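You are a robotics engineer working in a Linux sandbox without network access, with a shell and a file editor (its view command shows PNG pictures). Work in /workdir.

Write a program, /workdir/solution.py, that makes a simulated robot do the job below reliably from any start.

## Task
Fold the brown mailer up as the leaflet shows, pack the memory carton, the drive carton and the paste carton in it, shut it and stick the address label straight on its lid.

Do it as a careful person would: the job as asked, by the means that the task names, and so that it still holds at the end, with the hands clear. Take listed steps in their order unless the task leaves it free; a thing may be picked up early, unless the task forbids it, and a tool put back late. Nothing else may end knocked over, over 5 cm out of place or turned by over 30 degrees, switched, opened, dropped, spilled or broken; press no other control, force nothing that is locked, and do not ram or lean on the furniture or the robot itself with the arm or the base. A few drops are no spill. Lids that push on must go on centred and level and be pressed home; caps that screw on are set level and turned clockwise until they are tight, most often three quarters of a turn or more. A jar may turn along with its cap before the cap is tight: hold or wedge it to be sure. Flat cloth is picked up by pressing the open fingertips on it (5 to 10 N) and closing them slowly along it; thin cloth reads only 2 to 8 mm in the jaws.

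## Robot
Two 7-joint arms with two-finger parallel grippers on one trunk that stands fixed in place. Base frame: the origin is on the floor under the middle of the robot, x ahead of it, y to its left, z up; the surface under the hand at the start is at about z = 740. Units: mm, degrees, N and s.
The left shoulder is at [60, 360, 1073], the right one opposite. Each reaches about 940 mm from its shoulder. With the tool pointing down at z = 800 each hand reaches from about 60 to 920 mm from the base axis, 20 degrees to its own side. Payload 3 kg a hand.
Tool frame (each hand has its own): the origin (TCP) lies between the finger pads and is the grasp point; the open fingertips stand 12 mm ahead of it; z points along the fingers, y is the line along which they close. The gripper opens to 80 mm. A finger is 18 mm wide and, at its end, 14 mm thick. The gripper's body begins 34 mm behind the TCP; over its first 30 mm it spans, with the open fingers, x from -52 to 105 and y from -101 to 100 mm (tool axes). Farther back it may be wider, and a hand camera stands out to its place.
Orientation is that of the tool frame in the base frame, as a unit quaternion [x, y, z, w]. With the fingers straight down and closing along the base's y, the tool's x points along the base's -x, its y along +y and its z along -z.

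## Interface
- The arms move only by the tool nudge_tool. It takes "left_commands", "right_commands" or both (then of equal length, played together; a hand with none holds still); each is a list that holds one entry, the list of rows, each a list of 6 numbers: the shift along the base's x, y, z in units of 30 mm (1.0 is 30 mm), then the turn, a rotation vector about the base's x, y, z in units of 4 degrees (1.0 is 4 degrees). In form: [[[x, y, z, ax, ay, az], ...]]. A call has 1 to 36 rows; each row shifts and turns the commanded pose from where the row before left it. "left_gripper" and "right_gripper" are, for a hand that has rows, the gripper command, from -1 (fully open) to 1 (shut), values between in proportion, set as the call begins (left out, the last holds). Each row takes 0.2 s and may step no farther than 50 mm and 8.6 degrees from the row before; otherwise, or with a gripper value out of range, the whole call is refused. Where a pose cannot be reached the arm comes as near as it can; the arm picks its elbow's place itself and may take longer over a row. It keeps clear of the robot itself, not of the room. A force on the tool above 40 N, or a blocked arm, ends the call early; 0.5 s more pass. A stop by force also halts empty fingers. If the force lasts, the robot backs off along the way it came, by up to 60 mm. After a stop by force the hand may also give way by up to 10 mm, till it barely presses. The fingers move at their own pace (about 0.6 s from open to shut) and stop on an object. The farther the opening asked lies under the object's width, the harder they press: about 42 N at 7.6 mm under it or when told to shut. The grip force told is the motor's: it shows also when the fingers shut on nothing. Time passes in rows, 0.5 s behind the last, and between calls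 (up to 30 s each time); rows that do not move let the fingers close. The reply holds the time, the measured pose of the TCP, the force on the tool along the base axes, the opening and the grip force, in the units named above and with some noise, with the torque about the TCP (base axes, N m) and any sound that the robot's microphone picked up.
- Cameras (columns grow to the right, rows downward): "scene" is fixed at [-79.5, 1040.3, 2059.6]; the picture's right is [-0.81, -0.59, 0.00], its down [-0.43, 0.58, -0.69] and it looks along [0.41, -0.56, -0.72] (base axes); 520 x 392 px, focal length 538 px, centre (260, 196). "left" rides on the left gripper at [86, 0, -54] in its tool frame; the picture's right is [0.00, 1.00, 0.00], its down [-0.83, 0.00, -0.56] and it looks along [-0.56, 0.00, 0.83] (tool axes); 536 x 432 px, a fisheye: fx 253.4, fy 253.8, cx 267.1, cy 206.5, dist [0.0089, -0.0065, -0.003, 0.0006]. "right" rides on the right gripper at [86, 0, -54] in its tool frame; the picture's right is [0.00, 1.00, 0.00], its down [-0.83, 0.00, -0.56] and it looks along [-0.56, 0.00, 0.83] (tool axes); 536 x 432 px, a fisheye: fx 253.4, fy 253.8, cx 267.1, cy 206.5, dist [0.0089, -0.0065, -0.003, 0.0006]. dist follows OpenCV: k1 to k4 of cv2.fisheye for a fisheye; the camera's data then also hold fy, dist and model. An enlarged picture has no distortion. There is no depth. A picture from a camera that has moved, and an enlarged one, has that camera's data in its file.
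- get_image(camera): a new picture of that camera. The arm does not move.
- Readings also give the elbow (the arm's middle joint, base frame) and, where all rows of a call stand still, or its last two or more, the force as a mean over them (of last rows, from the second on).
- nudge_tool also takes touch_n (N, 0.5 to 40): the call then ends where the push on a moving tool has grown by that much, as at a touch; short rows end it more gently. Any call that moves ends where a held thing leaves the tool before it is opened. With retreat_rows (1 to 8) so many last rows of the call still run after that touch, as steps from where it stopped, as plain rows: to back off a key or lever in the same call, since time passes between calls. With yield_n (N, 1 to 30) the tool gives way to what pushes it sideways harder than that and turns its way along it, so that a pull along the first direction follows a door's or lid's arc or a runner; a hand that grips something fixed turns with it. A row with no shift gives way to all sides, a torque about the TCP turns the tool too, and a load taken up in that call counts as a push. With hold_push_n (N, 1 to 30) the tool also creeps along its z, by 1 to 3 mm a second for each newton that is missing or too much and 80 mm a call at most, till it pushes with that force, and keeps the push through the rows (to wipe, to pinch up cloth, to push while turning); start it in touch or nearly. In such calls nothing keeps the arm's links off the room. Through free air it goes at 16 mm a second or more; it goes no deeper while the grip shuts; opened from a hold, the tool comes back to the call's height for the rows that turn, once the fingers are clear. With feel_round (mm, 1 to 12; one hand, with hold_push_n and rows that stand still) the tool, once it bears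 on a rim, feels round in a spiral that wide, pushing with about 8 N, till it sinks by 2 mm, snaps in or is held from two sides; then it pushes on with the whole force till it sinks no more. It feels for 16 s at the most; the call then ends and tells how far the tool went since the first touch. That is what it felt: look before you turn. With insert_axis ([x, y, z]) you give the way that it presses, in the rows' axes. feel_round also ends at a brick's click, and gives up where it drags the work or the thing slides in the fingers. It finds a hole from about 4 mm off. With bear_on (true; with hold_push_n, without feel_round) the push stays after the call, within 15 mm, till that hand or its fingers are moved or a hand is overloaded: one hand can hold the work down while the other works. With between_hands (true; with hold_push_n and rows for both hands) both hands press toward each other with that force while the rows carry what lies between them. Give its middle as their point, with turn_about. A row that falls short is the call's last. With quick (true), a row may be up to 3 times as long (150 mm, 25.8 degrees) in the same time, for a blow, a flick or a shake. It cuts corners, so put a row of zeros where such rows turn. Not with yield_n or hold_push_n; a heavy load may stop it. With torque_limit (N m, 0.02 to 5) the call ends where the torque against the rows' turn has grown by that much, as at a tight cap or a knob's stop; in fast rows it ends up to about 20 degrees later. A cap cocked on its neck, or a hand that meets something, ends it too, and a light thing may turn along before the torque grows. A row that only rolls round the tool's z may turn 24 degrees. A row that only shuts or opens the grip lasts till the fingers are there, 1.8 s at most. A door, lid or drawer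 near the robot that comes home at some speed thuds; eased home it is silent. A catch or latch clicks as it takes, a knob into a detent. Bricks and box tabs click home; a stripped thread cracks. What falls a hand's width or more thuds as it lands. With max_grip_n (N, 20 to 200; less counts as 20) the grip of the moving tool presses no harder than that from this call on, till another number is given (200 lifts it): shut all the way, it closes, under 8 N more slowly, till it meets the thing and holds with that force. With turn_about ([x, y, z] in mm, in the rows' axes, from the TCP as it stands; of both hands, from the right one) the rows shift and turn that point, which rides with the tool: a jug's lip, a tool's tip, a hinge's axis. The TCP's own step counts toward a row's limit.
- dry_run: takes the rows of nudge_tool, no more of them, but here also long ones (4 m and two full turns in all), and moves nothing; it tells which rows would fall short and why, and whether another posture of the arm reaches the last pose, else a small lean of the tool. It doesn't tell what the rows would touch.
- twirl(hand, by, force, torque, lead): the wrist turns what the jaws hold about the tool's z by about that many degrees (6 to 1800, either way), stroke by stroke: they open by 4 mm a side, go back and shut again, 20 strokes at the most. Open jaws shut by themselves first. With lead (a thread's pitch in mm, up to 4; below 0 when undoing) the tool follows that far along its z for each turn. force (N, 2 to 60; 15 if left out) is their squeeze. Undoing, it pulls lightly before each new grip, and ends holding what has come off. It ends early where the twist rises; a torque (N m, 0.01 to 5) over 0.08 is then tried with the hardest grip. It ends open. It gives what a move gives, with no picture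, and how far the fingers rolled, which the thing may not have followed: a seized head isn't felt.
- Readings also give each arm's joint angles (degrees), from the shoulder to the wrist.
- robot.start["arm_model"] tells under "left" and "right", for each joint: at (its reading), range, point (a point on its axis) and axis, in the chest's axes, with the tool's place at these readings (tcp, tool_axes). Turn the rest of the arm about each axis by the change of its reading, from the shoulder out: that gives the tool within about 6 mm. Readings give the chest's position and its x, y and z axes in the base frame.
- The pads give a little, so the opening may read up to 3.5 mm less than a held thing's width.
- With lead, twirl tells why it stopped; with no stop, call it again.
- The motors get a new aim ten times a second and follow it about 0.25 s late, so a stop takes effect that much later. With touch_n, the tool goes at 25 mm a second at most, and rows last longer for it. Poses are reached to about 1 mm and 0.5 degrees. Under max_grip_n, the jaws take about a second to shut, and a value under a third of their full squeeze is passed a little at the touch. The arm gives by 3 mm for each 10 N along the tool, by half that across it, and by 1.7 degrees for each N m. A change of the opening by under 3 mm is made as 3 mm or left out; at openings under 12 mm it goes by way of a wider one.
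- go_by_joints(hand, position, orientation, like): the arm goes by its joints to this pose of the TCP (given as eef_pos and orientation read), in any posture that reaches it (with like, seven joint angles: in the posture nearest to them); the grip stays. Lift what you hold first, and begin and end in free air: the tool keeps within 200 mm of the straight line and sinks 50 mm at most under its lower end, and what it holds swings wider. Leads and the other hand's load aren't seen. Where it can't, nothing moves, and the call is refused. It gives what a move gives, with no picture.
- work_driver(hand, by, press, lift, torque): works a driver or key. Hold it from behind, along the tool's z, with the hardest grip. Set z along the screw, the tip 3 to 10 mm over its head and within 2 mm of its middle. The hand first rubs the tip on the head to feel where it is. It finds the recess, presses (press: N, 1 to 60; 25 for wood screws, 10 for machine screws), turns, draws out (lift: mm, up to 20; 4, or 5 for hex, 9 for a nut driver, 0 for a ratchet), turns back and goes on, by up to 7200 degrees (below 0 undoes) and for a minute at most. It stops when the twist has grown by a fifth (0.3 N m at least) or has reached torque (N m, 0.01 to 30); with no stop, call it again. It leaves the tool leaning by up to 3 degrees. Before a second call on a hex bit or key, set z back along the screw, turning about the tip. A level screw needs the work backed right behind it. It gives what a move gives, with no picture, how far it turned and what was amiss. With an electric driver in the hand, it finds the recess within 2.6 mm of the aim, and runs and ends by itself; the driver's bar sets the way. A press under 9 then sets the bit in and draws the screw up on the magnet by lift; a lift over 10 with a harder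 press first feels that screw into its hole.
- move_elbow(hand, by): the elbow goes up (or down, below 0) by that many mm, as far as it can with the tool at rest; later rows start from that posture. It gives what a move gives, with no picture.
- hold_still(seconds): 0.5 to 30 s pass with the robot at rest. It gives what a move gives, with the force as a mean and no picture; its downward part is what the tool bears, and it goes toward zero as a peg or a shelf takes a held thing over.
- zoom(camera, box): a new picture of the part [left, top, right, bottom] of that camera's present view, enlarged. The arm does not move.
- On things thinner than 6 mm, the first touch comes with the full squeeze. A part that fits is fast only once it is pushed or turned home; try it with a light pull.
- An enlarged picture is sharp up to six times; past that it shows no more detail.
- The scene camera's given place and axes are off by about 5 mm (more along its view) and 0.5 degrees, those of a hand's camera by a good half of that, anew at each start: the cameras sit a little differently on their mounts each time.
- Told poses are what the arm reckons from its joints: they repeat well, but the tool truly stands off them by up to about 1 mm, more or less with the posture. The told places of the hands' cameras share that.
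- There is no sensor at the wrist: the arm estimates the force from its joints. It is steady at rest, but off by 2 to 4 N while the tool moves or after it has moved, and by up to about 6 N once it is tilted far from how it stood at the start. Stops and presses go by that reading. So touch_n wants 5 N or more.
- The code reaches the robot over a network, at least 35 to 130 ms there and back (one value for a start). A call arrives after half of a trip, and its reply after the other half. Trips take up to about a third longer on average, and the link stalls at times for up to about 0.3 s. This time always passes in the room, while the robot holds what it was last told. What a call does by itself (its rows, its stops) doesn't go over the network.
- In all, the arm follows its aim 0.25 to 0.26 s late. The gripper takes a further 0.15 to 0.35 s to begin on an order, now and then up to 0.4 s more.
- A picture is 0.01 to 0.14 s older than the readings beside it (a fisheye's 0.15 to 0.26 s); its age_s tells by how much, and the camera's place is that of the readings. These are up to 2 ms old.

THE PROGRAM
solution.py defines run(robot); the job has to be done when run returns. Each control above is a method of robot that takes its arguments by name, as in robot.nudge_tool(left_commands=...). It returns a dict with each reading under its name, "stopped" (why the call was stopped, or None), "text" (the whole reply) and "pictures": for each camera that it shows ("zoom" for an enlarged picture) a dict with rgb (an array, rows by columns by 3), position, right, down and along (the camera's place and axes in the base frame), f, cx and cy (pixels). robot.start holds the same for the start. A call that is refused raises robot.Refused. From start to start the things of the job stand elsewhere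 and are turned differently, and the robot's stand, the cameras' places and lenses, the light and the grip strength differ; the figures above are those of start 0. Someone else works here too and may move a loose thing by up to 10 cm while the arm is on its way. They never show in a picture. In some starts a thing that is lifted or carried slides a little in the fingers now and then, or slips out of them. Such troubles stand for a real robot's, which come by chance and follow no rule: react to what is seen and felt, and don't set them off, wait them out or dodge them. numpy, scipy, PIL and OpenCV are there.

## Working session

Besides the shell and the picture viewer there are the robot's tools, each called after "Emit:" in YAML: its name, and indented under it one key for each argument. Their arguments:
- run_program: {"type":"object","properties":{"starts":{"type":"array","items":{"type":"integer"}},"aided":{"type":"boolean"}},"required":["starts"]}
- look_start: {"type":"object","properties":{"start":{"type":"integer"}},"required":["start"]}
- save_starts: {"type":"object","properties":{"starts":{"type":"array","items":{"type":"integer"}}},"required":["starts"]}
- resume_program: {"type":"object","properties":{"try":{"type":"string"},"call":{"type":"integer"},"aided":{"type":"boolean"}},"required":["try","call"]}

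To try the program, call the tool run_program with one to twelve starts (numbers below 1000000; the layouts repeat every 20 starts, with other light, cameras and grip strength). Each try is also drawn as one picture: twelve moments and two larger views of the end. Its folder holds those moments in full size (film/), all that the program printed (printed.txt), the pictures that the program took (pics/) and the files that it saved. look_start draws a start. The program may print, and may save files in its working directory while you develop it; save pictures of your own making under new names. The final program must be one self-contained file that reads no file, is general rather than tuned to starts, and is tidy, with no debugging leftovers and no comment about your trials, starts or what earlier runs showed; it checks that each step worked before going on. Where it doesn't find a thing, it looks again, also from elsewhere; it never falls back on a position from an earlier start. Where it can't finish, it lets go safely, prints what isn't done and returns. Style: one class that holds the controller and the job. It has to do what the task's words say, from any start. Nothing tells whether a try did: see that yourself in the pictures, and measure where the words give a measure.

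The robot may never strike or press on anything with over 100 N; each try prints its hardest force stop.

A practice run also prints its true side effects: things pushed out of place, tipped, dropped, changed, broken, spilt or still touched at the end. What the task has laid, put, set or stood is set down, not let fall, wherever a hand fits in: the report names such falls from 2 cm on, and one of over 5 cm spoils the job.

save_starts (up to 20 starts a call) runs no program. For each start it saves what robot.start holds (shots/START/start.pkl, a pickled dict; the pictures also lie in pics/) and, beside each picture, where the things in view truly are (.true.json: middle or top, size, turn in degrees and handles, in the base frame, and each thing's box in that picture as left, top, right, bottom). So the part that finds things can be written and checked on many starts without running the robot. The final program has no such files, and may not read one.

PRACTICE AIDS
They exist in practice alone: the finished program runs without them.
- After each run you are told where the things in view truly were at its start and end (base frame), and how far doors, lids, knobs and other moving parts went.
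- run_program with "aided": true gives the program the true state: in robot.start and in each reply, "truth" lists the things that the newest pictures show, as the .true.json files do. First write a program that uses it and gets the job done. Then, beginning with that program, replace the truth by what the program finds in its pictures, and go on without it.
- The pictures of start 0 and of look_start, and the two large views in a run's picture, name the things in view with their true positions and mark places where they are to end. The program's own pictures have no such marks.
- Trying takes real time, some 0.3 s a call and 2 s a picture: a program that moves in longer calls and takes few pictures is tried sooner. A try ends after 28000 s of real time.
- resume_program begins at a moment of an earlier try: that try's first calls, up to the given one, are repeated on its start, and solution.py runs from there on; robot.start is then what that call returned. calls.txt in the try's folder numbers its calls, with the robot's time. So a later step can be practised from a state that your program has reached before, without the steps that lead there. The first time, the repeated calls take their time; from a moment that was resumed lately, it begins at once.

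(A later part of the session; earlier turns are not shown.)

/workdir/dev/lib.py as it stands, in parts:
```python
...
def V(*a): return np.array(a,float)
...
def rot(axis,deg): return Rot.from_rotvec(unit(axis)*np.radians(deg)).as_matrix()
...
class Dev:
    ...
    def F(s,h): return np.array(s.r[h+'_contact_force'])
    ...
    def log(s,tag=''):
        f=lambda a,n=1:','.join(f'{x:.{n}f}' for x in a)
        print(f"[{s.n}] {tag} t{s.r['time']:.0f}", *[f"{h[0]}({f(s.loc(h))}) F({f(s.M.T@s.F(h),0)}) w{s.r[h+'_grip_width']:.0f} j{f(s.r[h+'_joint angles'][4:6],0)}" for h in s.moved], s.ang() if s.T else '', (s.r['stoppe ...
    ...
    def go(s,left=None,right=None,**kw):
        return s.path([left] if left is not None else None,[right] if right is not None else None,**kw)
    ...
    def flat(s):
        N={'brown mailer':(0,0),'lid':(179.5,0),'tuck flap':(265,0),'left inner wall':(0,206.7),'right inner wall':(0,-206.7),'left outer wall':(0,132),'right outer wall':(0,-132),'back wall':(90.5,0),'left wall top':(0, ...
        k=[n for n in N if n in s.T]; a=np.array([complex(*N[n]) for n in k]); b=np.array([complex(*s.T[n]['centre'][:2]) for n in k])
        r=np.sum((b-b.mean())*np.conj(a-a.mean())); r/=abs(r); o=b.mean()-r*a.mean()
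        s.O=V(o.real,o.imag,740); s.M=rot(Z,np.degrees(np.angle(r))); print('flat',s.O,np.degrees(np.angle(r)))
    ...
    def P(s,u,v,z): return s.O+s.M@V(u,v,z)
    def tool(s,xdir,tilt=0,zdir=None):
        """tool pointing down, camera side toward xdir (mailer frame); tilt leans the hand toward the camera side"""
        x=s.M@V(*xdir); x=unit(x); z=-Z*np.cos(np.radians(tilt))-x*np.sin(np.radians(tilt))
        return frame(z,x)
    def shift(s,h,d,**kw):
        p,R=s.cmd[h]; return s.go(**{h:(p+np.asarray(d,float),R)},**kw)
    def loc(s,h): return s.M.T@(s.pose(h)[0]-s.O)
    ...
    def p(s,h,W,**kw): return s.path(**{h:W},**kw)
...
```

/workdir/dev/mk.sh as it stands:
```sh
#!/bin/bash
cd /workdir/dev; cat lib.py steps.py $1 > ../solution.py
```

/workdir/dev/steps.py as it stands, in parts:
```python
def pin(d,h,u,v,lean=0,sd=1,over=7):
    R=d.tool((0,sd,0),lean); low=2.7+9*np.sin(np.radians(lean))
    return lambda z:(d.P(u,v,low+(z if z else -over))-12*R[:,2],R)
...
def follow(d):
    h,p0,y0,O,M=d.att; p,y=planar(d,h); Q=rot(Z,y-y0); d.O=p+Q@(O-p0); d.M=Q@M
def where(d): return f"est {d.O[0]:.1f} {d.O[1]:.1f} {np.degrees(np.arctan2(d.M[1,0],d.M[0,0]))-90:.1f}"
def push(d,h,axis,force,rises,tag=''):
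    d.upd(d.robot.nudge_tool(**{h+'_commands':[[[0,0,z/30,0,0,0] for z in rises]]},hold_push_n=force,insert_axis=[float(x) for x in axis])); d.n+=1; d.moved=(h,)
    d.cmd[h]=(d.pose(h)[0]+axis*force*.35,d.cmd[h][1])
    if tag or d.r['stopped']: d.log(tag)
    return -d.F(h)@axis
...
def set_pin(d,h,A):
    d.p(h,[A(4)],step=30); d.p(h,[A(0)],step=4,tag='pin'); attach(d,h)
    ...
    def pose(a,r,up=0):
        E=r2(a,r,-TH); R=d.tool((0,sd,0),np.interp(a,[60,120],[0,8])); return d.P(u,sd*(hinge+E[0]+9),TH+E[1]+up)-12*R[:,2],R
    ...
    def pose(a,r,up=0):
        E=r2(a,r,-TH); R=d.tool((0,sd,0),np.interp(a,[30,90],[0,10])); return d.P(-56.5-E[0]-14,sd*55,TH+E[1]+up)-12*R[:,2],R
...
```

```bash
cd /workdir; cat runs/034_start11/printed.txt; echo; cat runs/033_start11/printed.txt; echo; cat runs/032_start11/printed.txt; echo; cat runs/030_start14/printed.txt | head -60; cat dev/steps_x.py
```

```text
flat [427.7  92.9 740. ] 10.402880576088176
[3] pin t6 r(101.2,-59.7,15.8) F(-6,-2,19) w80 j-7,24  | M [428, 93, 742] -80 t0  
[6] lift t12 l(86.3,151.8,31.4) F(-1,-0,-1) w0 j-0,12 LBE=3 | M [428, 93, 742] -79 t0  
  !! 7 left err 3.4 0.1 
  STOP 8 stopped in row 3 (left hand): the force on the tool passed its limit at 40 N (th
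[10] lift t18 l(86.9,137.7,32.0) F(0,-1,-0) w0 j-1,12 LBE=5 | M [430, 81, 741] -80 t0  
  !! 11 left err 3.6 0.2 
[13]  t22 l(86.5,160.9,12.3) F(-1,1,-2) w0 j-1,9 LBE=5 | M [430, 81, 742] -80 t0 stopped in row 3 (left hand): the force on the tool passed its limit a 
  !! 14 left err 3.5 0.2 

[0] start t6 l(86.2,163.6,102.1) F(-0,1,-0) w0 j0,22 r(101.0,-60.0,15.7) F(-3,-2,18) w80 j-8,24  | M [428, 93, 742] -80 t0  
[1] down t8 l(86.4,164.3,12.3) F(-0,0,1) w0 j-0,9  | M [428, 93, 742] -80 t0  
[2] edge t10 l(86.1,156.0,12.7) F(-0,6,-1) w0 j-0,9  | M [428, 93, 742] -80 t0  
None
[3] l1 t11 l(86.4,155.4,16.7) F(-0,7,-0) w0 j-0,10 LBE=4 | M [428, 92, 742] -80 t0  
None

flat [427.7  92.9 740. ] 10.402880576088176
[3] pin t6 r(100.9,-59.9,15.8) F(-3,-2,18) w80 j-8,24  | M [428, 93, 742] -80 t0  
[6] lift t11 l(87.0,144.5,31.7) F(-2,1,-1) w0 j-0,12  | M [428, 91, 741] -80 t0  

flat [451.1  35.1 740. ] 8.24544157750264
[3] pin t6 l(181.1,46.2,16.1) F(-4,2,18) w66  | M [451, 35, 742] -82 t0  
[5] edge t9 r(190.8,-154.6,12.3) F(1,-6,3) w0  | M [451, 35, 742] -82 t0  
[6] lift t12 r(190.9,-151.8,30.2) F(1,-6,-1) w0 RLW=17 | M [452, 35, 742] -82 t0  
r0 58.9 est 451.5 35.3 -81.7
  !! 7 right err 3.9 0.2 
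[7] arc t16 r(191.2,-79.2,70.7) F(0,-0,3) w0 RLW=107 | M [452, 35, 742] -82 t0  
[9] free t20 r(190.9,-131.9,106.0) F(1,0,-1) w0 RLW=58 | M [452, 35, 742] -82 t0  
[12] pin t24 l(1.5,191.5,14.7) F(-4,6,26) w80 RLW=58 | M [452, 35, 742] -82 t0  
[14] in t28 r(190.6,-110.1,41.3) F(-1,1,-1) w44 RLW=58 | M [452, 35, 742] -82 t0  
[15] grasp t30 r(189.9,-109.4,42.3) F(-1,3,1) w3 RLW=61 | M [452, 35, 742] -82 t0  
[16] c20 t31 r(161.2,-118.8,86.3) F(0,2,-0) w3 BW=14 L=13 RLW=48 | M [450, 34, 745] -82 t1  
[17] c60 t34 r(96.8,-131.5,128.3) F(0,0,-1) w3 L=12 RLW=24 | M [450, 34, 742] -82 t0  
[18] c100 t36 r(22.4,-135.2,132.2) F(-4,-0,9) w3 L=10 | M [450, 34, 742] -82 t0  
[19] c135 t38 r(-46.8,-134.6,89.6) F(-6,-6,6) w3 LLW=-3 | M [452, 34, 741] -82 t0  
[22] back t45 r(83.9,-134.4,133.9) F(-1,1,8) w3 LLW=5 | M [453, 34, 742] -82 t0  
[24] off t47 r(84.4,-188.6,130.4) F(-3,3,-0) w30 LLW=5 RLW=16 | M [453, 34, 742] -82 t0  
[28] edge t57 r(-136.3,57.9,10.4) F(-7,-1,-1) w0 BW=74 LLW=5 | M [455, 35, 742] -81 t0  
[29] lift t60 r(-133.6,58.4,28.5) F(-6,-3,-2) w0 BW=74 FW=8 LIW=4 LLW=5 LOW=-5 LWT=3 | M [456, 36, 752] -81 t2  
r0 67.7 est 456.1 35.2 -80.8
[30] arc t64 r(-58.3,59.6,79.8) F(-3,-1,-1) w0 BW=73 FW=96 LLW=6 LOW=2 | M [463, 37, 745] -79 t2  
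  !! 31 right err 5.7 0.5 
[31] over t66 r(-25.5,61.7,60.9) F(-1,2,2) w0 BW=73 FW=132 LLW=6 | M [463, 36, 742] -79 t0  
  !! 33 right err 3.8 0.3 
[33] rest t72 r(-107.1,58.4,103.6) F(1,-1,-1) w0 BW=73 FW=75 LLW=6 | M [463, 36, 742] -79 t0  
est 457.3 34.1 -80.8
[38] upright t80 r(-56.1,-64.6,60.2) F(-1,1,4) w3 FW=90 LLW=6 | M [459, 34, 742] -81 t0  
def pin(d,h,u,v,lean=0,sd=1,over=7):
    R=d.tool((0,sd,0),lean); low=2.7+9*np.sin(np.radians(lean))
    return lambda z:(d.P(u,v,low+(z if z else -over))-12*R[:,2],R)
def planar(d,h):
    p,R=d.pose(h); return (p+12*R[:,2])*V(1,1,0),np.degrees(np.arctan2(R[1,1],R[0,1]))
def attach(d,h): d.att=(h,*planar(d,h),d.O.copy(),d.M.copy())
def follow(d):
    h,p0,y0,O,M=d.att; p,y=planar(d,h); Q=rot(Z,y-y0); d.O=p+Q@(O-p0); d.M=Q@M
def where(d): return f"est {d.O[0]:.1f} {d.O[1]:.1f} {np.degrees(np.arctan2(d.M[1,0],d.M[0,0]))-90:.1f}"
def push(d,h,axis,force,rises,tag=''):
    d.upd(d.robot.nudge_tool(**{h+'_commands':[[[0,0,z/30,0,0,0] for z in rises]]},hold_push_n=force,insert_axis=[float(x) for x in axis])); d.n+=1; d.moved=(h,)
    d.cmd[h]=(d.pose(h)[0]+axis*force*.35,d.cmd[h][1])
    if tag: d.log(tag)
    return -d.F(h)@axis
def edge_lift(d,h,pose,inward,r,top,force=9):
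    """pose(a,r,up): the finger at the edge of a flap standing at angle a"""
    d.p(h,[pose(0,r+7,6),pose(0,r+7,-.5)],step=14)
    push(d,h,d.M@inward,force,[0,0,0,.3,.3,.3,0],'edge')
    f=push(d,h,d.M@inward,force,[0,1,1.5,2,2.5,3,3,3,3],'lift'); follow(d)
    if f<3.5: raise SystemExit
    a0=np.degrees(np.arcsin(19/r)); r0=r-(d.pose(h)[0]-pose(a0,r)[0])@(d.M@inward)/np.cos(np.radians(a0)); print('r0',round(r0,1),where(d))
    d.p(h,[pose(a,np.interp(a,[a0,50,70,100],[r0-3.5,r-5,r-4,r-4])) for a in range(25,top+1,5)],step=8,tag='arc')
def set_pin(d,h,A):
    d.p(h,[A(4)],step=30); d.p(h,[A(0)],step=4,tag='pin'); attach(d,h)
def raise_wing(d):
    H,W=L,Rr; RW=d.tool((0,-1,0)); B=pin(d,H,180,45,10,over=8)
    def wing(a,r,up=0):
        E=r2(a,r,-TH); return d.P(191,-87-E[0]-9,TH+E[1]+12+up),RW
    d.go(**{H:B(70),W:wing(0,67,70)},grip={W:0,H:66},step=48,turn=8.5)
    set_pin(d,H,B)
    edge_lift(d,W,wing,Y,60,105)
    d.wait(2)
    d.p(W,[wing(105,75),wing(70,100)],step=25,tag='free'); follow(d)
    C=pin(d,H,0,200,5,over=9)
    d.p(H,[B(20),(d.P(100,150,90),C(0)[1]),C(40)],step=40,turn=8.5,grip={H:80}); set_pin(d,H,C)
def raise_front(d):
    W=Rr; RW=d.tool((0,-1,0))
    def fw(a,r,up=0):
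        E=r2(a,r,-TH); return d.P(-56.5-E[0]-14,60,TH+E[1]+12+up),RW
    d.p(W,[(d.P(-150,-100,130),RW),fw(0,76,60)],grip={W:0},step=45,turn=8.5)
    edge_lift(d,W,fw,X,69,100,12); follow(d)
    d.p(W,[fw(a,60) for a in (108,116,124,130,135)],step=10,tag='over')
    d.wait(4)
    d.p(W,[fw(a,60) for a in (120,100,80,65)]+[fw(70,100)],step=25,tag='rest'); follow(d); print(where(d))
def lift_back(d):
    W=Rr
    d.p(W,[hold_wing(d,0,62,0,95)],grip={W:44},step=40,turn=8.5)
    d.p(W,[hold_wing(d,0,62)],step=20,tag='in')
    d.p(W,[hold_wing(d,0,62)],grip={W:0},tag='grasp')
    wf=lambda a:np.interp(a,[0,100],[62,0])
    for A in ((5,10,15,20),(28,36,44,52,60),(68,76,84,92,100),(108,116,124,130,135)):
        d.p(W,[hold_wing(d,a,wf(a),bend=min(8,a/2)) for a in A],step=25,turn=8.5,tag=f'c{A[-1]}')
    d.wait(4)
    d.scene_zoom(d.P(0,0,60),260,'c0')
    d.p(W,[hold_wing(d,a,0) for a in range(126,77,-8)],step=25,turn=8.5,tag='back')
    d.p(W,[hold_wing(d,78,0)],grip={W:30})
    d.p(W,[hold_wing(d,78,0,0,100)],step=25,tag='off')
    d.p(W,[(d.P(20,-230,190),d.tool((0,-1,0),0))],step=40,turn=8.5)
def grab_front(d,sd):
    H=HAND[sd]
    d.p(H,[fw_pose(d,sd,80,115)],grip={H:44},step=45,turn=8.5)
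    d.p(H,[fw_pose(d,sd,80)],step=25)
    d.p(H,[fw_pose(d,sd,80)],grip={H:0})
    d.p(H,[fw_pose(d,sd,a) for a in (85,90)],tag='upright')
def ears(d,sd):
    W=HAND[sd]; RW=d.tool((-1,0,0))
    def front(e,z=45,rho=30):
        t=np.radians(e); o=TH+9*abs(np.cos(t))+15*abs(np.sin(t))
        return d.P(-56.5+rho*np.sin(t)-o*np.cos(t),sd*(95+rho*np.cos(t)+o*np.sin(t)),z+12),RW
    def back(e,out=0,up=0):
        t=np.radians(e); yaw=min(max(e,0),90); k=np.radians(e-yaw)
        o=TH+16*abs(np.cos(k))+9*abs(np.sin(k)); rho=np.interp(e,[40,90],[40,30])+out
        u0=np.interp(e,[-20,0,20,60,90,130],[70,66,58,58,66,72])
        R=d.tool((-np.sin(np.radians(yaw)),sd*np.cos(np.radians(yaw)),0),np.interp(e,[25,80],[28,0]))
        tip=d.P(u0-rho*np.sin(t)+o*np.cos(t),sd*(95+rho*np.cos(t)+o*np.sin(t)),np.interp(e,[40,90],[34,42])+up)
        return tip-12*R[:,2],R
    d.p(W,[back(-15,55,50),back(-15,30),back(-15)],grip={W:0},step=40,turn=8.5,tag='behind')
    for A in ((0,10,20,30),(40,50,60),(70,80,90),(100,110,120,132)):
        d.p(W,[back(e) for e in A],step=15,turn=8.5,tag=f'b{A[-1]}')
    d.wait(4)
    d.p(W,[back(110),back(90),(d.P(25,sd*135,54),RW),(d.P(10,sd*150,112),RW)],step=30,tag='rest')
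    d.p(W,[front(-20,100),front(-20)],step=35)
    d.p(W,[front(e) for e in range(0,131,13)],step=20,tag='ear130')
    d.wait(4)
    d.p(W,[front(110),front(90),front(60),front(50),front(50,100)],step=30,tag='rest')
def hold_wing(d,a,w,phi=0,rho=47,cam=-1,sd=-1,bend=0):
    e0=V(np.cos(np.radians(a)),0,np.sin(np.radians(a))); a=a+bend; e1=V(np.cos(np.radians(a)),0,np.sin(np.radians(a))); n=V(-e1[2],0,e1[0])
    wd=np.cos(np.radians(w))*sd*Y+np.sin(np.radians(w))*n
    p=V(56.5,sd*87.5,TH)+68*e0+66*e1+rho*wd; c,s=np.cos(np.radians(phi)),np.sin(np.radians(phi))
    return d.P(*p),d.M@frame(-(c*wd+s*e1),cam*(c*e1-s*wd))
def lift_inner(d,sd):
    W=HAND[sd]; RW=d.tool((-1,0,0))
    def iw(a,r,up=0):
        E=V(169.7,TH)+r2(a,r,-TH); return d.P(0,sd*(E[0]+14),E[1]+12+up),RW
    d.p(W,[iw(0,78,100),iw(0,78,30)],grip={W:0},step=45,turn=8.5)
    edge_lift(d,W,iw,-sd*Y,70.8,110)
    d.wait(1)
    d.p(W,[iw(110,85),iw(60,100)],step=25,tag='free')
def from_grip(d,sd):
    attach(d,HAND[sd])
```

View /workdir/dev/blank_ortho.png

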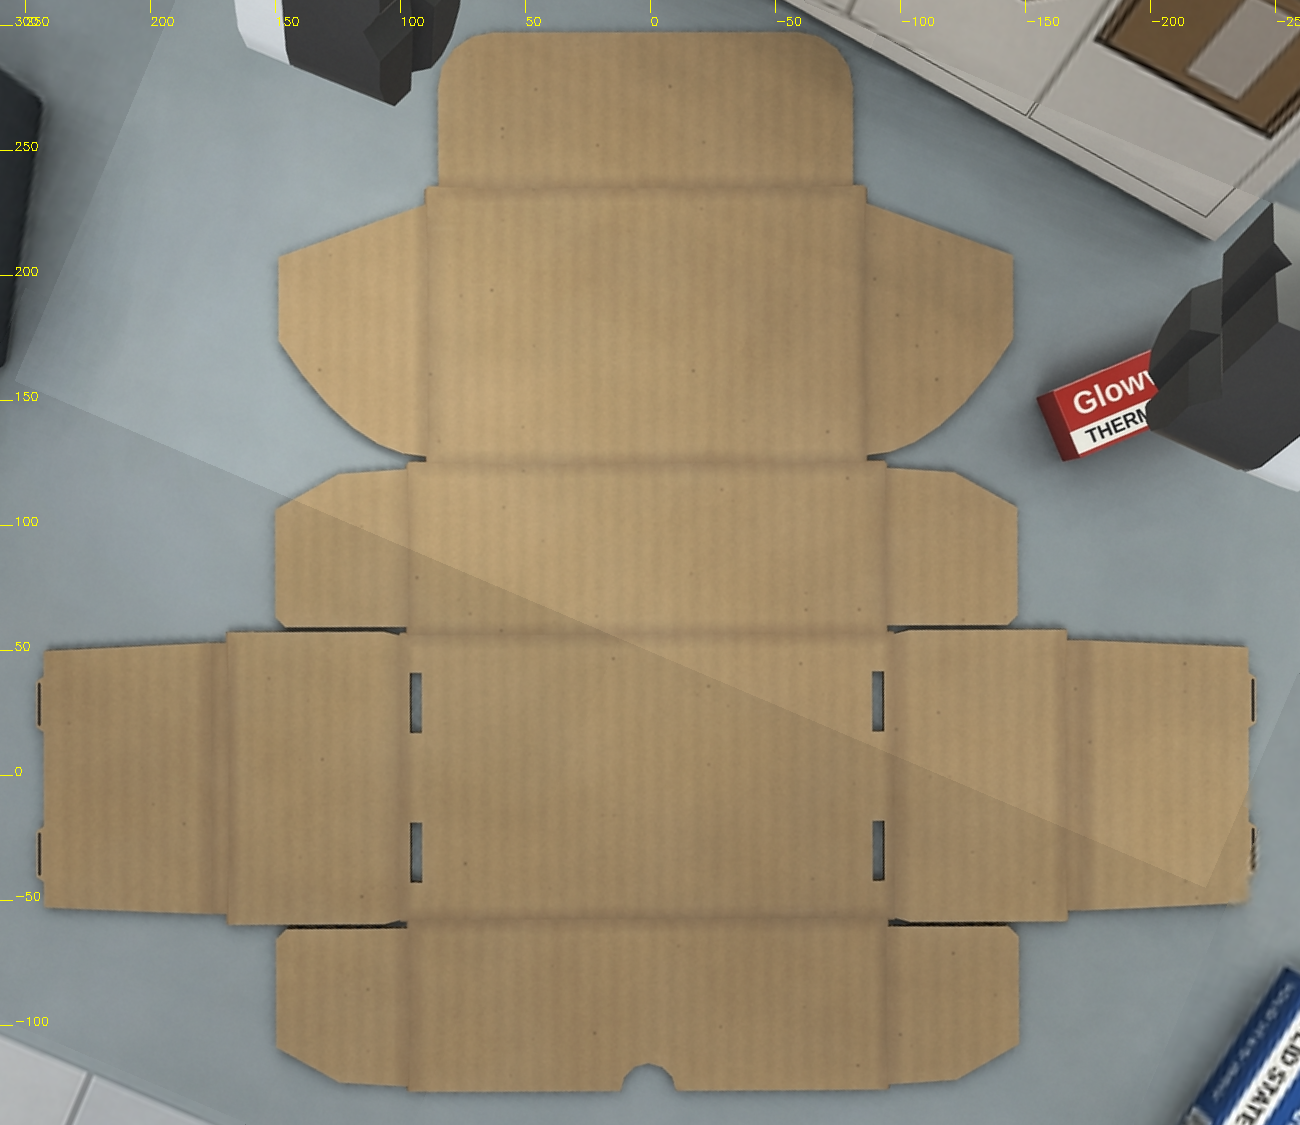

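```bash
cd /workdir; cat runs/034_start11/calls.txt | cut -c1-260; ls runs/034_start11/ runs/034_start11/film; cat runs/032_start11/calls.txt | cut -c1-260; cat dev/geo.py
```

```text
1 3.0 s nudge_tool
2 4.1 s nudge_tool
3 5.5 s nudge_tool
4 7.6 s nudge_tool
5 9.6 s nudge_tool
6 11.9 s nudge_tool
7 12.7 s nudge_tool
8 14.1 s nudge_tool
9 16.1 s nudge_tool
10 18.4 s nudge_tool
11 19.4 s nudge_tool
12 20.5 s nudge_tool
13 21.5 s nudge_tool
14 22.2 s nudge_tool
runs/034_start11/:
calls.txt
film
film.png
pics
printed.txt
solution.py

runs/034_start11/film:
00_0s.png
01_0s.png
02_5s.png
03_5s.png
04_5s.png
05_12s.png
06_12s.png
07_18s.png
08_18s.png
09_18s.png
10_22s.png
11_22s.png
1 3.3 s nudge_tool
2 4.4 s nudge_tool
3 5.8 s nudge_tool
4 7.9 s nudge_tool
5 9.0 s nudge_tool
6 11.3 s nudge_tool
import numpy as np, pickle, cv2
from scipy.spatial.transform import Rotation as Rot
np.set_printoptions(precision=1, suppress=True, linewidth=200)
X,Y,Z=np.eye(3)
def V(*a): return np.array(a,float)
def rot(a,d): return Rot.from_rotvec(np.asarray(a,float)/np.linalg.norm(a)*np.radians(d)).as_matrix()
def mir(p): return [(u,-v) for u,v in p]
def rect(u0,u1,v0,v1): return [(u0,v0),(u1,v0),(u1,v1),(u0,v1)]
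ear=[(60,95.5),(60,146),(63,148.5),(108,148.5),(122,124),(123.5,95.5)]
wing=[(128,87),(130,100),(138,115),(153,132),(174,147),(208,147),(228,87)]
# name: parent, hinge point, axis, polygon
PAN={'B':(None,None,None,rect(-56.5,56.5,-98,98)),
 'FW':('B',(-56.5,0),Y,rect(-125.5,-56.5,-95.5,95.5)),'BW':('B',(56.5,0),-Y,rect(56.5,124.5,-95.5,95.5)),
 'L':('BW',(124.5,0),-Y,rect(124.5,234,-87.5,87.5)),
 'T':('L',(234,0),-Y,[(234,-83),(278,-83),(291,-76),(296.5,-63),(296.5,63),(291,76),(278,83),(234,83)])}
for s,n in ((1,'L'),(-1,'R')):
    m=(lambda p:p) if s>0 else mir
    PAN[n+'BE']=('BW',(0,s*95.2),s*X,m(ear)); PAN[n+'FE']=('FW',(0,s*95.2),s*X,m([(-u,v) for u,v in ear]))
    PAN[n+'LW']=('L',(0,s*87),s*X,m(wing))
    PAN[n+'OW']=('B',(0,s*98),s*X,m(rect(-58.5,58.5,98,166.3))); PAN[n+'WT']=(n+'OW',(0,s*166.3),s*X,m(rect(-58.5,58.5,166.3,173.1)))
    PAN[n+'IW']=(n+'WT',(0,s*173.1),s*X,m([(-54,173.1),(54,173.1),(51,240.5),(-51,240.5)]))
def sample(poly,step=7):
    p=np.array(poly,float); out=[]
    for a,b in zip(p,np.roll(p,-1,0)):
        n=max(1,int(np.linalg.norm(b-a)/3.5)); out+=[a+(b-a)*k/n for k in range(n)]
    lo,hi=p.min(0),p.max(0)
    for u in np.arange(lo[0]+3,hi[0],step):
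        for v in np.arange(lo[1]+3,hi[1],step):
            if cv2.pointPolygonTest(p.astype(np.float32),(float(u),float(v)),False)>0: out.append((u,v))
    return np.column_stack([np.array(out),np.full(len(out),1.35)])
PTS={n:sample(v[3]) for n,v in PAN.items()}
def fk(A):
    T={}
    for n,(par,h,ax,_) in PAN.items():
        if par is None: T[n]=(np.eye(3),np.zeros(3)); continue
        R=rot(ax,A.get(n,0)); c=V(*h,1.35); Rp,tp=T[par]; T[n]=(Rp@R,Rp@(c-R@c)+tp)
    return T
def cloud(A): T=fk(A); return {n:PTS[n]@T[n][0].T+T[n][1] for n in PAN}
def box(p,c,h,r=0):
    q=np.abs(p-c)-(np.array(h)-r); return np.linalg.norm(np.maximum(q,0),axis=1)+np.minimum(q.max(1),0)-r
def caps(p,a,b,r):
    a,b=V(*a),V(*b); t=np.clip((p-a)@(b-a)/((b-a)@(b-a)),0,1); return np.linalg.norm(p-a-t[:,None]*(b-a),axis=1)-r
def parts(p,g):
    out={}
    for s,n in ((1,'f+'),(-1,'f-')):
        th=14+12*np.clip((12-p[:,2])/46,0,1); q=np.column_stack([np.abs(p[:,0])-9,np.abs(s*p[:,1]-g/2-th/2)-th/2,np.abs(p[:,2]+11)-23])
        out[n]=np.linalg.norm(np.maximum(q,0),axis=1)+np.minimum(q.max(1),0)
    out['body']=box(p,V(0,0,-67),(31.5,101,33),8); out['block']=box(p,V(-41,0,-65),(11,18,23))
    out['cam']=np.minimum(box(p,V(90,0,-54),(16,14,18),3),caps(p,(31,0,-98),(88,0,-58),6))
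    r=np.hypot(p[:,0],p[:,1]); out['wrist']=np.minimum(np.maximum(r-47,np.abs(p[:,2]+180)-80),box(p,V(0,0,-118),(32,90,18),10))
    return out
def corners(g):
    c=[(x,s*y,12) for x in(-9,9) for s in(1,-1) for y in(g/2,g/2+14)]
    b=[(x,y,z) for x in(-29,29) for y in(-98,98) for z in(-36,-98)]
    return {'f':np.array(c),'body':np.array(b,float),'cam':np.array([(x,y,z) for x in(75,105) for y in(-14,14) for z in(-36,-72)],float),'block':np.array([(-52,y,z) for y in(-18,18) for z in(-42,-88)],float)}
def clear(pose,g,C,skip=()):
    """sorted list of (clearance, part, panel)"""
    p,R=pose; names=list(C); allp=np.vstack([C[n] for n in names]); idx=np.cumsum([0]+[len(C[n]) for n in names])
    S=parts((allp-p)@R,g); out=[]
    for k,dv in S.items():
        m=np.minimum.reduceat(dv,idx[:-1])
        out+=[(float(x)-1.35,k,n) for x,n in zip(m,names) if (k,n) not in skip]
    for k,c in corners(g).items():
        if (k,'table') not in skip: out.append((float((c@R.T+p)[:,2].min()),k,'table'))
    return sorted(out)
def show(c,n=4): return ' '.join(f'{k}/{p}:{x:.0f}' for x,k,p in c[:n])
def frame(z,x):
    z=np.asarray(z,float)/np.linalg.norm(z); x=np.asarray(x,float)-z*np.dot(x,z); x/=np.linalg.norm(x); return np.column_stack([x,np.cross(z,x),z])
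class Fake:
    M=np.eye(3); O=np.zeros(3)
    def P(s,u,v,z): return V(u,v,z)
    def tool(s,xdir,tilt=0):
        x=V(*xdir); x/=np.linalg.norm(x); return frame(-Z*np.cos(np.radians(tilt))-x*np.sin(np.radians(tilt)),x)
AM=pickle.load(open('/workdir/shots/14/start.pkl','rb'))['arm_model']
def arm_fk(h,q):
    m=AM[h]; R=np.eye(3); t=np.zeros(3); ax=[]; pt=[]
    for a,c,q0,qi in zip(m['axis'],m['point'],m['at'],q):
        a=V(*a); c=V(*c); ax.append(R@a); pt.append(R@c+t+V(0,0,1073)); Q=rot(a,qi-q0); t=R@(c-Q@c)+t; R=R@Q
    return R@V(*m['tcp'])+t+V(0,0,1073),R@np.array(m['tool_axes']).T,np.array(ax),np.array(pt)
def ik(h,pose,q,it=40,centre=0.0):
    lim=np.array(AM[h]['range']); q=np.array(q,float); mid=lim.mean(1); half=(lim[:,1]-lim[:,0])/2
    for _ in range(it):
        p,R,ax,pt=arm_fk(h,q); e=np.r_[(pose[0]-p)/300,Rot.from_matrix(pose[1]@R.T).as_rotvec()]
        J=np.vstack([np.cross(ax,p-pt).T/300,ax.T]); Ji=J.T@np.linalg.inv(J@J.T+1e-3*np.eye(6))
        x=(q-mid)/half; dq=Ji@e*min(1,.3/max(np.linalg.norm(e),1e-9))-centre*(np.eye(7)-Ji@J)@(x**7)
        q=np.clip(q+np.degrees(dq),lim[:,0],lim[:,1])
        if np.linalg.norm(e)<1e-3 and not centre: break
    return q,np.linalg.norm(e)*300
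```

```bash
cd /workdir; cat dev/mont.py; python -c "
from PIL import Image
im=Image.open('runs/034_start11/film.png'); print(im.size)
im=Image.open('runs/034_start11/film/06_12s.png'); print(im.size)"; ls runs/034_start11/pics | head
```

```text
import sys,glob,os
from PIL import Image, ImageDraw
# mont.py rundir cols scale names...
d=sys.argv[1]
if d=='last': d=sorted(glob.glob('/workdir/runs/*'))[-1]
elif not os.path.isdir(d): d=glob.glob(f'/workdir/runs/{d}*')[0]
cols=int(sys.argv[2]); sc=float(sys.argv[3])
fs=[]
for n in sys.argv[4:]: fs+=sorted(glob.glob(f'{d}/{n}.png'))
ims=[Image.open(f).convert('RGB') for f in fs]
w=int(max(i.size[0] for i in ims)*sc); h=int(max(i.size[1] for i in ims)*sc)
M=Image.new('RGB',(w*cols,h*((len(ims)+cols-1)//cols)))
for k,i in enumerate(ims):
    i=i.resize((int(i.size[0]*sc),int(i.size[1]*sc)),Image.LANCZOS); ImageDraw.Draw(i).text((3,3),os.path.basename(fs[k])[:-4],fill=(255,255,0))
    M.paste(i,((k%cols)*w,(k//cols)*h))
M.save('/tmp/z.png'); print(d,len(ims))
(1280, 1000)
(640, 400)
000_left.json
000_left.png
000_right.json
000_right.png
000_scene.json
000_scene.png
```

View /workdir/runs/034_start11/film.png

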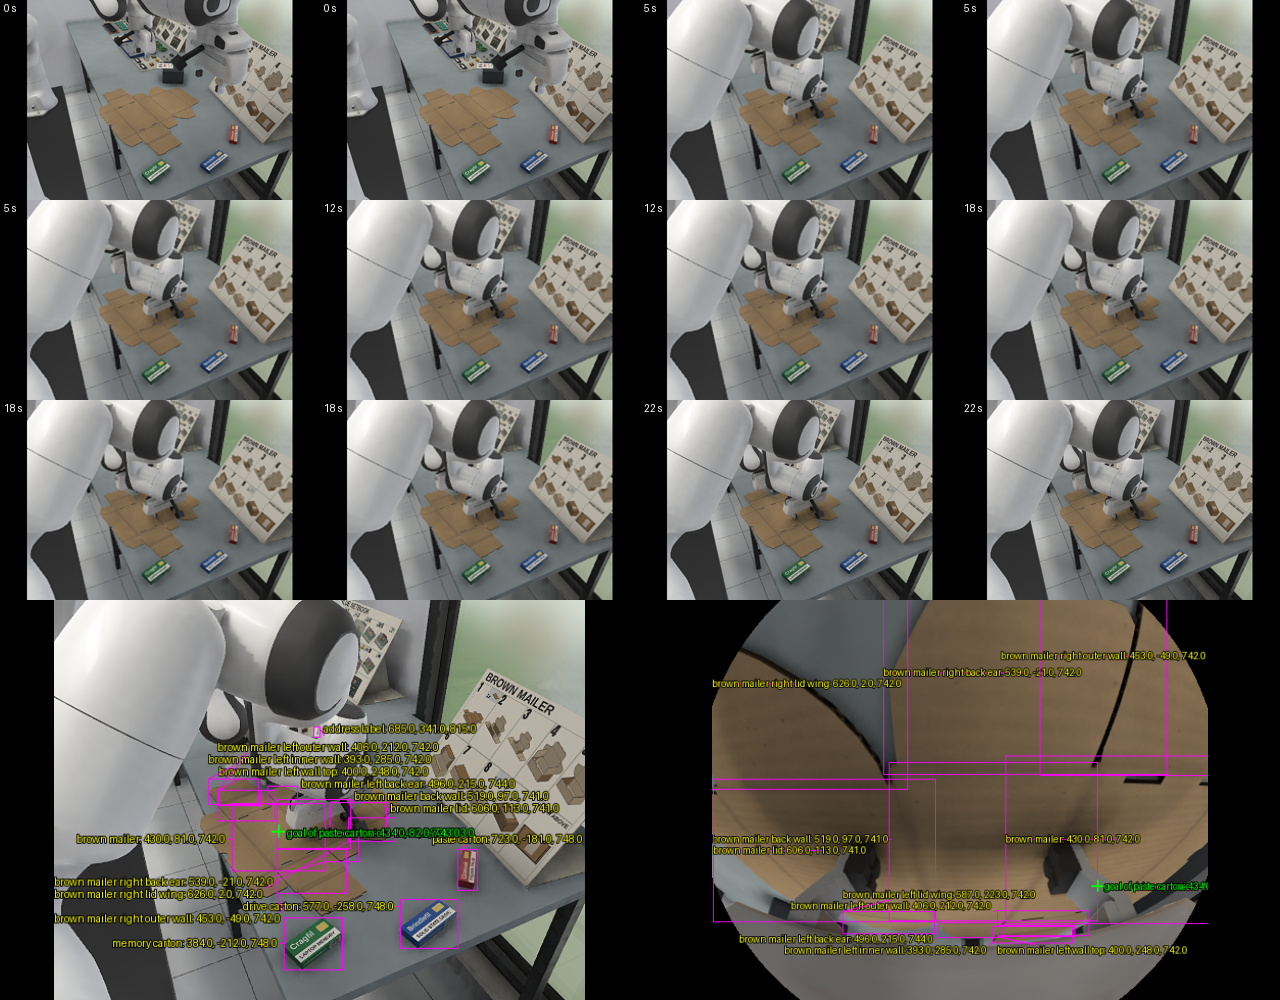

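```bash
cd /workdir; cat > dev/e21.py <<'EOF'
def run(robot):
    d=Dev(robot); d.flat()
    A=pin(d,Rr,86,-62,10,-1,over=11)
    d.go(right=A(70),left=(d.P(86,170,100),d.tool((0,1,0))),grip={L:0,Rr:80},step=48,turn=8.5)
    set_pin(d,Rr,A)
    def side(v,z,lean=0):
        R=d.tool((0,1,0),lean); return d.P(86,v,z)+9*R[:,0]-12*R[:,2],R
    def outer(v,z,lean=0):
        R=rot(d.M@X,-lean)@d.tool((-1,0,0)); y=R[:,1]*np.sign(R[:,1]@d.M[:,1]); return d.P(86,v,z)+14*y-12*R[:,2],R
    def pad(v,z,lean=2.3):
        R=rot(d.M@X,-lean)@d.tool((-1,0,0)); y=R[:,1]*np.sign(R[:,1]@d.M[:,1]); return d.P(86,v,z+.55)-40*y-12*R[:,2],R
    tests=[('side',side,0,-.3,9,0),('side',side,0,-.3,13,0),('side',side,0,-1.5,9,0),('side',side,-3,-.3,9,0),('outer',outer,0,-.3,9,0),('outer',outer,0,-.3,13,0),('outer',outer,-3,-.3,9,0),('pad',pad,2.3,-.3,9,80)]
    for name,f,lean,z,force,g in tests:
        d.p(L,[f(154,25,lean)],grip={L:g},step=30,turn=8.5)
        d.p(L,[f(154,4,lean)],step=14); d.p(L,[f(154,z,lean)],step=3)
        f0=d.F(L)
        F1=push(d,L,-d.M@Y,force,[0]*6); p0=d.loc(L); a0=d.T['left back ear']['now']; fz=d.F(L)[2]
        if d.r['stopped']: print(d.r['text'][-600:]); return
        out=[]
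        for rows in ([0,1,2,2],[2,2,2,2]):
            F2=push(d,L,-d.M@Y,force,rows); p=d.loc(L); a=d.T['left back ear']['now']; bw=d.T['back wall']['now']
            out.append(f"dz{p[2]-p0[2]:.1f} dv{p[1]-p0[1]:.1f} a{a:.1f} bw{bw:.1f} slip{p[2]-p0[2]-53.3*(np.sin(np.radians(a))-np.sin(np.radians(a0)))-30*np.radians(bw):.1f} F{F2:.1f}")
            if d.r['stopped']: print(d.r['text'][-600:]); return
        print(name,lean,z,force,f'fz{f0[2]:.1f},{fz:.1f} at',p0,f'F{F1:.1f} a0 {a0}',*out,sep=' ')
        d.cmd[L]=d.pose(L); d.shift(L,d.M@V(0,14,0),step=7); d.cmd[L]=d.pose(L); follow(d)
    print(where(d)); d.log('end')
EOF
dev/mk.sh e21.py
```

```text
(no output)
```

Emit:
run_program:
  starts: [11]
  aided: true

```text
start 11: the program ran to its end; ended at 26 s after 21 calls; force stops 2, the hardest at 40 N; side effects: parcel lid is still touched; picture: runs/035_start11/film.png
truly, at the start (base frame, mm): brown mailer middle [428.0, 93.0, 741.0], turned -80.0 degrees; memory carton middle [384.0, -212.0, 748.0], turned 17.0 degrees; brown mailer inside top [431.0, 93.0, 743.0], turned -80.0 degrees; drive carton middle [577.0, -258.0, 748.0], turned 14.0 degrees; paste carton middle [723.0, -181.0, 748.0], turned 47.0 degrees; address label middle [685.0, 341.0, 815.0], turned -119.0 degrees; brown mailer left back ear middle [493.0, 227.0, 741.0], turned to 0.0 degrees (shut 90.0, open 0.0); brown mailer back wall middle [517.0, 109.0, 741.0], turned to -0.0 degrees (shut 90.0, open 0.0); brown mailer left outer wall middle [404.0, 223.0, 741.0], turned to -0.0 degrees (shut 90.0, open 0.0); brown mailer left lid wing middle [584.0, 235.0, 741.0], turned to 0.0 degrees (shut 90.0, open 0.0); brown mailer lid middle [604.0, 125.0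, 741.0], turned to -0.0 degrees (shut 90.0, open 0.0); brown mailer left wall top middle [397.0, 260.0, 741.0], turned to 0.0 degrees (shut 90.0, open 0.0); brown mailer left inner wall middle [390.0, 296.0, 741.0], turned to 0.0 degrees (shut 90.0, open 0.0); brown mailer left front ear middle [318.0, 194.0, 741.0], turned to -0.0 degrees (shut 90.0, open 0.0); brown mailer front wall middle [339.0, 76.0, 741.0], turned to 0.0 degrees (shut 90.0, open 0.0); brown mailer right back ear middle [537.0, -9.0, 741.0], turned to 0.0 degrees (shut 90.0, open 0.0)
truly, at the end (base frame, mm): brown mailer middle [432.0, 74.0, 742.0], turned -79.0 degrees; memory carton middle [384.0, -212.0, 748.0], turned 17.0 degrees; brown mailer inside top [435.0, 75.0, 743.0], turned -79.0 degrees; drive carton middle [577.0, -258.0, 748.0], turned 14.0 degrees; paste carton middle [723.0, -181.0, 748.0], turned 47.0 degrees; address label middle [685.0, 341.0, 815.0], turned -119.0 degrees; brown mailer back wall middle [521.0, 91.0, 741.0], turned to -0.0 degrees (shut 90.0, open 0.0); brown mailer left back ear middle [497.0, 209.0, 742.0], turned to 1.2 degrees (shut 90.0, open 0.0); brown mailer right back ear middle [541.0, -27.0, 742.0], turned to 0.1 degrees (shut 90.0, open 0.0); brown mailer left wall top middle [400.0, 241.0, 742.0], turned to -0.0 degrees (shut 90.0, open 0.0); brown mailer left inner wall middle [393.0, 277.0, 742.0], turned to -0.0 degrees (shut 90.0, open 0.0); brown mailer left outer wall middle [407.0, 205.0, 742.0], turned to 0.0 degrees (shut 90.0, open 0.0); brown mailer lid middle [608.0, 107.0, 741.0], turned to 0.0 degrees (shut 90.0, open 0.0); brown mailer left lid wing middle [587.0, 218.0, 742.0], turned to 0.0 degrees (shut 90.0, open 0.0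); brown mailer right lid wing middle [629.0, -3.0, 742.0], turned to 0.1 degrees (shut 90.0, open 0.0); brown mailer right outer wall middle [456.0, -56.0, 742.0], turned to 0.0 degrees (shut 90.0, open 0.0)
truly, parts that move: brown mailer left back ear turns from 90 (shut) to 0 (open) degrees: 0 at the start, 0 to 13.2 on the way, 1.2 at the end; brown mailer back wall turns from 90 (shut) to 0 (open) degrees: -0 at the start, -0 to -0 on the way, -0 at the end; brown mailer left outer wall turns from 90 (shut) to 0 (open) degrees: -0 at the start, -0 to -0 on the way, 0 at the end; brown mailer left lid wing turns from 90 (shut) to 0 (open) degrees: 0 at the start, 0 to 0 on the way, 0 at the end; brown mailer lid turns from 90 (shut) to 0 (open) degrees: -0 at the start, -0 to -0 on the way, 0 at the end; brown mailer left wall top turns from 90 (shut) to 0 (open) degrees: 0 at the start, 0 to 0 on the way, -0 at the end; brown mailer left inner wall turns from 90 (shut) to 0 (open) degrees: 0 at the start, 0 to 0 on the way, -0 at the end; brown mailer left front ear turns from 90 (shut) to 0 (open) degrees: -0 at the start, -0 to -0 on the way, -0 at the end
flat [427.7  92.9 740. ] 10.402880576088176
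[3] pin t6 r(87.2,-63.3,15.7) F(-9,-2,26) w80 j-7,22  | M [428, 93, 742] -80 t0  
side 0 -0.3 9 fz1.9,2.4 at [ 85.6 156.1  12.6] F6.7 a0 0.0 dz2.9 dv-0.2 a3.7 bw-0.0 slip-0.5 F9.2 dz11.7 dv-1.4 a13.2 bw-0.0 slip-0.5 F7.0
  STOP 13 stopped in row 2 (left hand): the force on the tool passed its limit at 40 N (th
side 0 -0.3 13 fz-1.0,-0.6 at [ 86.3 146.   12.5] F1.5 a0 -0.0 dz4.8 dv-9.1 a1.2 bw-0.0 slip3.7 F-0.1 dz12.6 dv-25.0 a1.2 bw-0.0 slip11.5 F1.6
[21]  t26 l(86.1,162.1,12.5) F(-1,1,0) w0 j-2,9  | M [432, 74, 742] -79 t0 stopped in row 3 (left hand): the force on the tool passed its limit a 
.5, 1.3, 1.0]
right_mean force: [0.38, 1.31, 2.01]
right_wrist_torque: [-0.16, -0.05, 0.01]
right_grip_width: 80.0
right_finger_force: 0.0
right_joint angles: [21.8, 42.1, 17.6, 113.2, -6.6, 22.1, -59.5]
right_elbow: [302.1, -237.0, 1254.9]
left joints allow a turn about the tool's z of: [190.0, -230.0]
chest position: [0.0, 0.0, 1073.0]
chest axes: [[1.0, 0.0, 0.0], [0.0, 1.0, 0.0], [0.0, 0.0, 1.0]]
stops so far: 2, the hardest at 40 N
stopped in row 3 (left hand): the force on the tool passed its limit at 40 N (the readings are from after the stop); the commanded pose is now the measured one
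```

```bash
cd /workdir; cat > dev/e22.py <<'EOF'
def run(robot):
    d=Dev(robot); d.flat()
    for h,u,v in ((L,86,175),(Rr,86,-175)):
        sd=np.sign(v); R=d.tool((0,sd,0)); at=lambda z,dv=0:(d.P(u,v+sd*dv,z+12),R)
        d.p(h,[at(60)],step=48,turn=8.5,grip={h:0})
        for g,kw in ((0,{}),(14,{}),(0,dict(max_grip_n=20))):
            out=[]
            for k in range(4):
                d.p(h,[at(4)],step=20,grip={h:g},**kw); d.p(h,[at(-.5)],step=2.3,tag=None)
                s1=bool(d.r['stopped']); z=d.loc(h)[2]-12; fz=d.F(h)[2]
                if not s1: d.p(h,[at(-.5,-8)],step=3)
                out.append(f"{'S' if s1 else '-'}{'S' if d.r['stopped'] and not s1 else '-'} z{z:.1f} f{fz:.0f}")
            print(h,g,kw,'grip',d.r[h+'_finger_force'],out)
        d.p(h,[at(150,60)],step=48)
EOF
dev/mk.sh e22.py
```

```text
(no output)
```

Emit:
run_program:
  starts: [11]
  aided: true

```text
start 11: the program ran to its end; ended at 78 s after 74 calls; force stops 7, the hardest at 40 N; side effects: none; picture: runs/036_start11/film.png
truly, at the start (base frame, mm): brown mailer middle [428.0, 93.0, 741.0], turned -80.0 degrees; memory carton middle [384.0, -212.0, 748.0], turned 17.0 degrees; brown mailer inside top [431.0, 93.0, 743.0], turned -80.0 degrees; drive carton middle [577.0, -258.0, 748.0], turned 14.0 degrees; paste carton middle [723.0, -181.0, 748.0], turned 47.0 degrees; address label middle [685.0, 341.0, 815.0], turned -119.0 degrees; brown mailer left back ear middle [493.0, 227.0, 741.0], turned to 0.0 degrees (shut 90.0, open 0.0); brown mailer back wall middle [517.0, 109.0, 741.0], turned to -0.0 degrees (shut 90.0, open 0.0); brown mailer left outer wall middle [404.0, 223.0, 741.0], turned to -0.0 degrees (shut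 90.0, open 0.0); brown mailer left lid wing middle [584.0, 235.0, 741.0], turned to 0.0 degrees (shut 90.0, open 0.0); brown mailer lid middle [604.0, 125.0, 741.0], turned to -0.0 degrees (shut 90.0, open 0.0); brown mailer left wall top middle [397.0, 260.0, 741.0], turned to 0.0 degrees (shut 90.0, open 0.0); brown mailer left inner wall middle [390.0, 296.0, 741.0], turned to 0.0 degrees (shut 90.0, open 0.0); brown mailer left front ear middle [318.0, 194.0, 741.0], turned to -0.0 degrees (shut 90.0, open 0.0); brown mailer front wall middle [339.0, 76.0, 741.0], turned to 0.0 degrees (shut 90.0, open 0.0); brown mailer right back ear middle [537.0, -9.0, 741.0], turned to 0.0 degrees (shut 90.0, open 0.0)
truly, at the end (base frame, mm): brown mailer middle [428.0, 93.0, 741.0], turned -80.0 degrees; memory carton middle [384.0, -212.0, 748.0], turned 17.0 degrees; brown mailer inside top [431.0, 93.0, 743.0], turned -80.0 degrees; drive carton middle [577.0, -258.0, 748.0], turned 14.0 degrees; paste carton middle [723.0, -181.0, 748.0], turned 47.0 degrees; address label middle [685.0, 341.0, 815.0], turned -119.0 degrees; brown mailer left inner wall middle [390.0, 296.0, 741.0], turned to 0.0 degrees (shut 90.0, open 0.0); brown mailer right inner wall middle [465.0, -111.0, 741.0], turned to 0.0 degrees (shut 90.0, open 0.0); brown mailer right wall top middle [458.0, -75.0, 741.0], turned to 0.0 degrees (shut 90.0, open 0.0); brown mailer left wall top middle [397.0, 260.0, 741.0], turned to 0.0 degrees (shut 90.0, open 0.0); brown mailer right back ear middle [537.0, -9.0, 741.0], turned to 0.0 degrees (shut 90.0, open 0.0); brown mailer left back ear middle [493.0, 227.0, 741.0], turned to 0.0 degrees (shut 90.0, open 0.0); brown mailer right outer wall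 middle [452.0, -38.0, 741.0], turned to -0.0 degrees (shut 90.0, open 0.0); brown mailer left outer wall middle [404.0, 223.0, 741.0], turned to -0.0 degrees (shut 90.0, open 0.0); brown mailer right lid wing middle [624.0, 15.0, 741.0], turned to 0.0 degrees (shut 90.0, open 0.0); brown mailer left lid wing middle [584.0, 235.0, 741.0], turned to 0.0 degrees (shut 90.0, open 0.0)
truly, parts that move: brown mailer left back ear turns from 90 (shut) to 0 (open) degrees: 0 at the start, 0 to 0 on the way, 0 at the end; brown mailer back wall turns from 90 (shut) to 0 (open) degrees: -0 at the start, -0 to -0 on the way, -0 at the end; brown mailer left outer wall turns from 90 (shut) to 0 (open) degrees: -0 at the start, -0 to -0 on the way, -0 at the end; brown mailer left lid wing turns from 90 (shut) to 0 (open) degrees: 0 at the start, 0 to 0 on the way, 0 at the end; brown mailer lid turns from 90 (shut) to 0 (open) degrees: -0 at the start, -0 to -0 on the way, -0 at the end; brown mailer left wall top turns from 90 (shut) to 0 (open) degrees: 0 at the start, 0 to 0 on the way, 0 at the end; brown mailer left inner wall turns from 90 (shut) to 0 (open) degrees: 0 at the start, 0 to 0 on the way, 0 at the end; brown mailer left front ear turns from 90 (shut) to 0 (open) degrees: -0 at the start, -0 to -0 on the way, -0 at the end
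flat [427.7  92.9 740. ] 10.402880576088176
  STOP 4 stopped in row 3 (left hand): the force on the tool passed its limit at 40 N (th
  STOP 7 stopped in row 3 (left hand): the force on the tool passed its limit at 40 N (th
  STOP 10 stopped in row 3 (left hand): the force on the tool passed its limit at 40 N (th
  STOP 12 stopped in row 2 (left hand): the force on the tool passed its limit at 40 N (th
left 0 {} grip 0.1 ['-S z0.3 f3', '-S z0.2 f0', '-S z0.4 f-1', 'S- z0.2 f0']
  STOP 15 stopped in row 3 (left hand): the force on the tool passed its limit at 40 N (th
  STOP 21 stopped in row 3 (left hand): the force on the tool passed its limit at 40 N (th
left 14 {} grip 0.1 ['-S z0.3 f1', '-- z0.2 f2', '-S z0.1 f2', '-- z0.4 f1']
  STOP 26 stopped in row 2 (left hand): the force on the tool passed its limit at 40 N (th
left 0 {'max_grip_n': 20} grip 0.2 ['S- z0.5 f-1', '-- z0.2 f2', '-- z0.3 f1', '-- z0.4 f2']
right 0 {} grip 19.5 ['-- z-0.2 f2', '-- z-0.1 f2', '-- z0.3 f2', '-- z0.1 f1']
right 14 {} grip 0.0 ['-- z0.4 f1', '-- z0.0 f2', '-- z-0.1 f2', '-- z0.7 f2']
  !! 70 right err 2.6 0.2 
right 0 {'max_grip_n': 20} grip 1.5 ['-- z0.7 f2', '-- z0.2 f2', '-- z0.9 f2', '-- z0.0 f2']
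```

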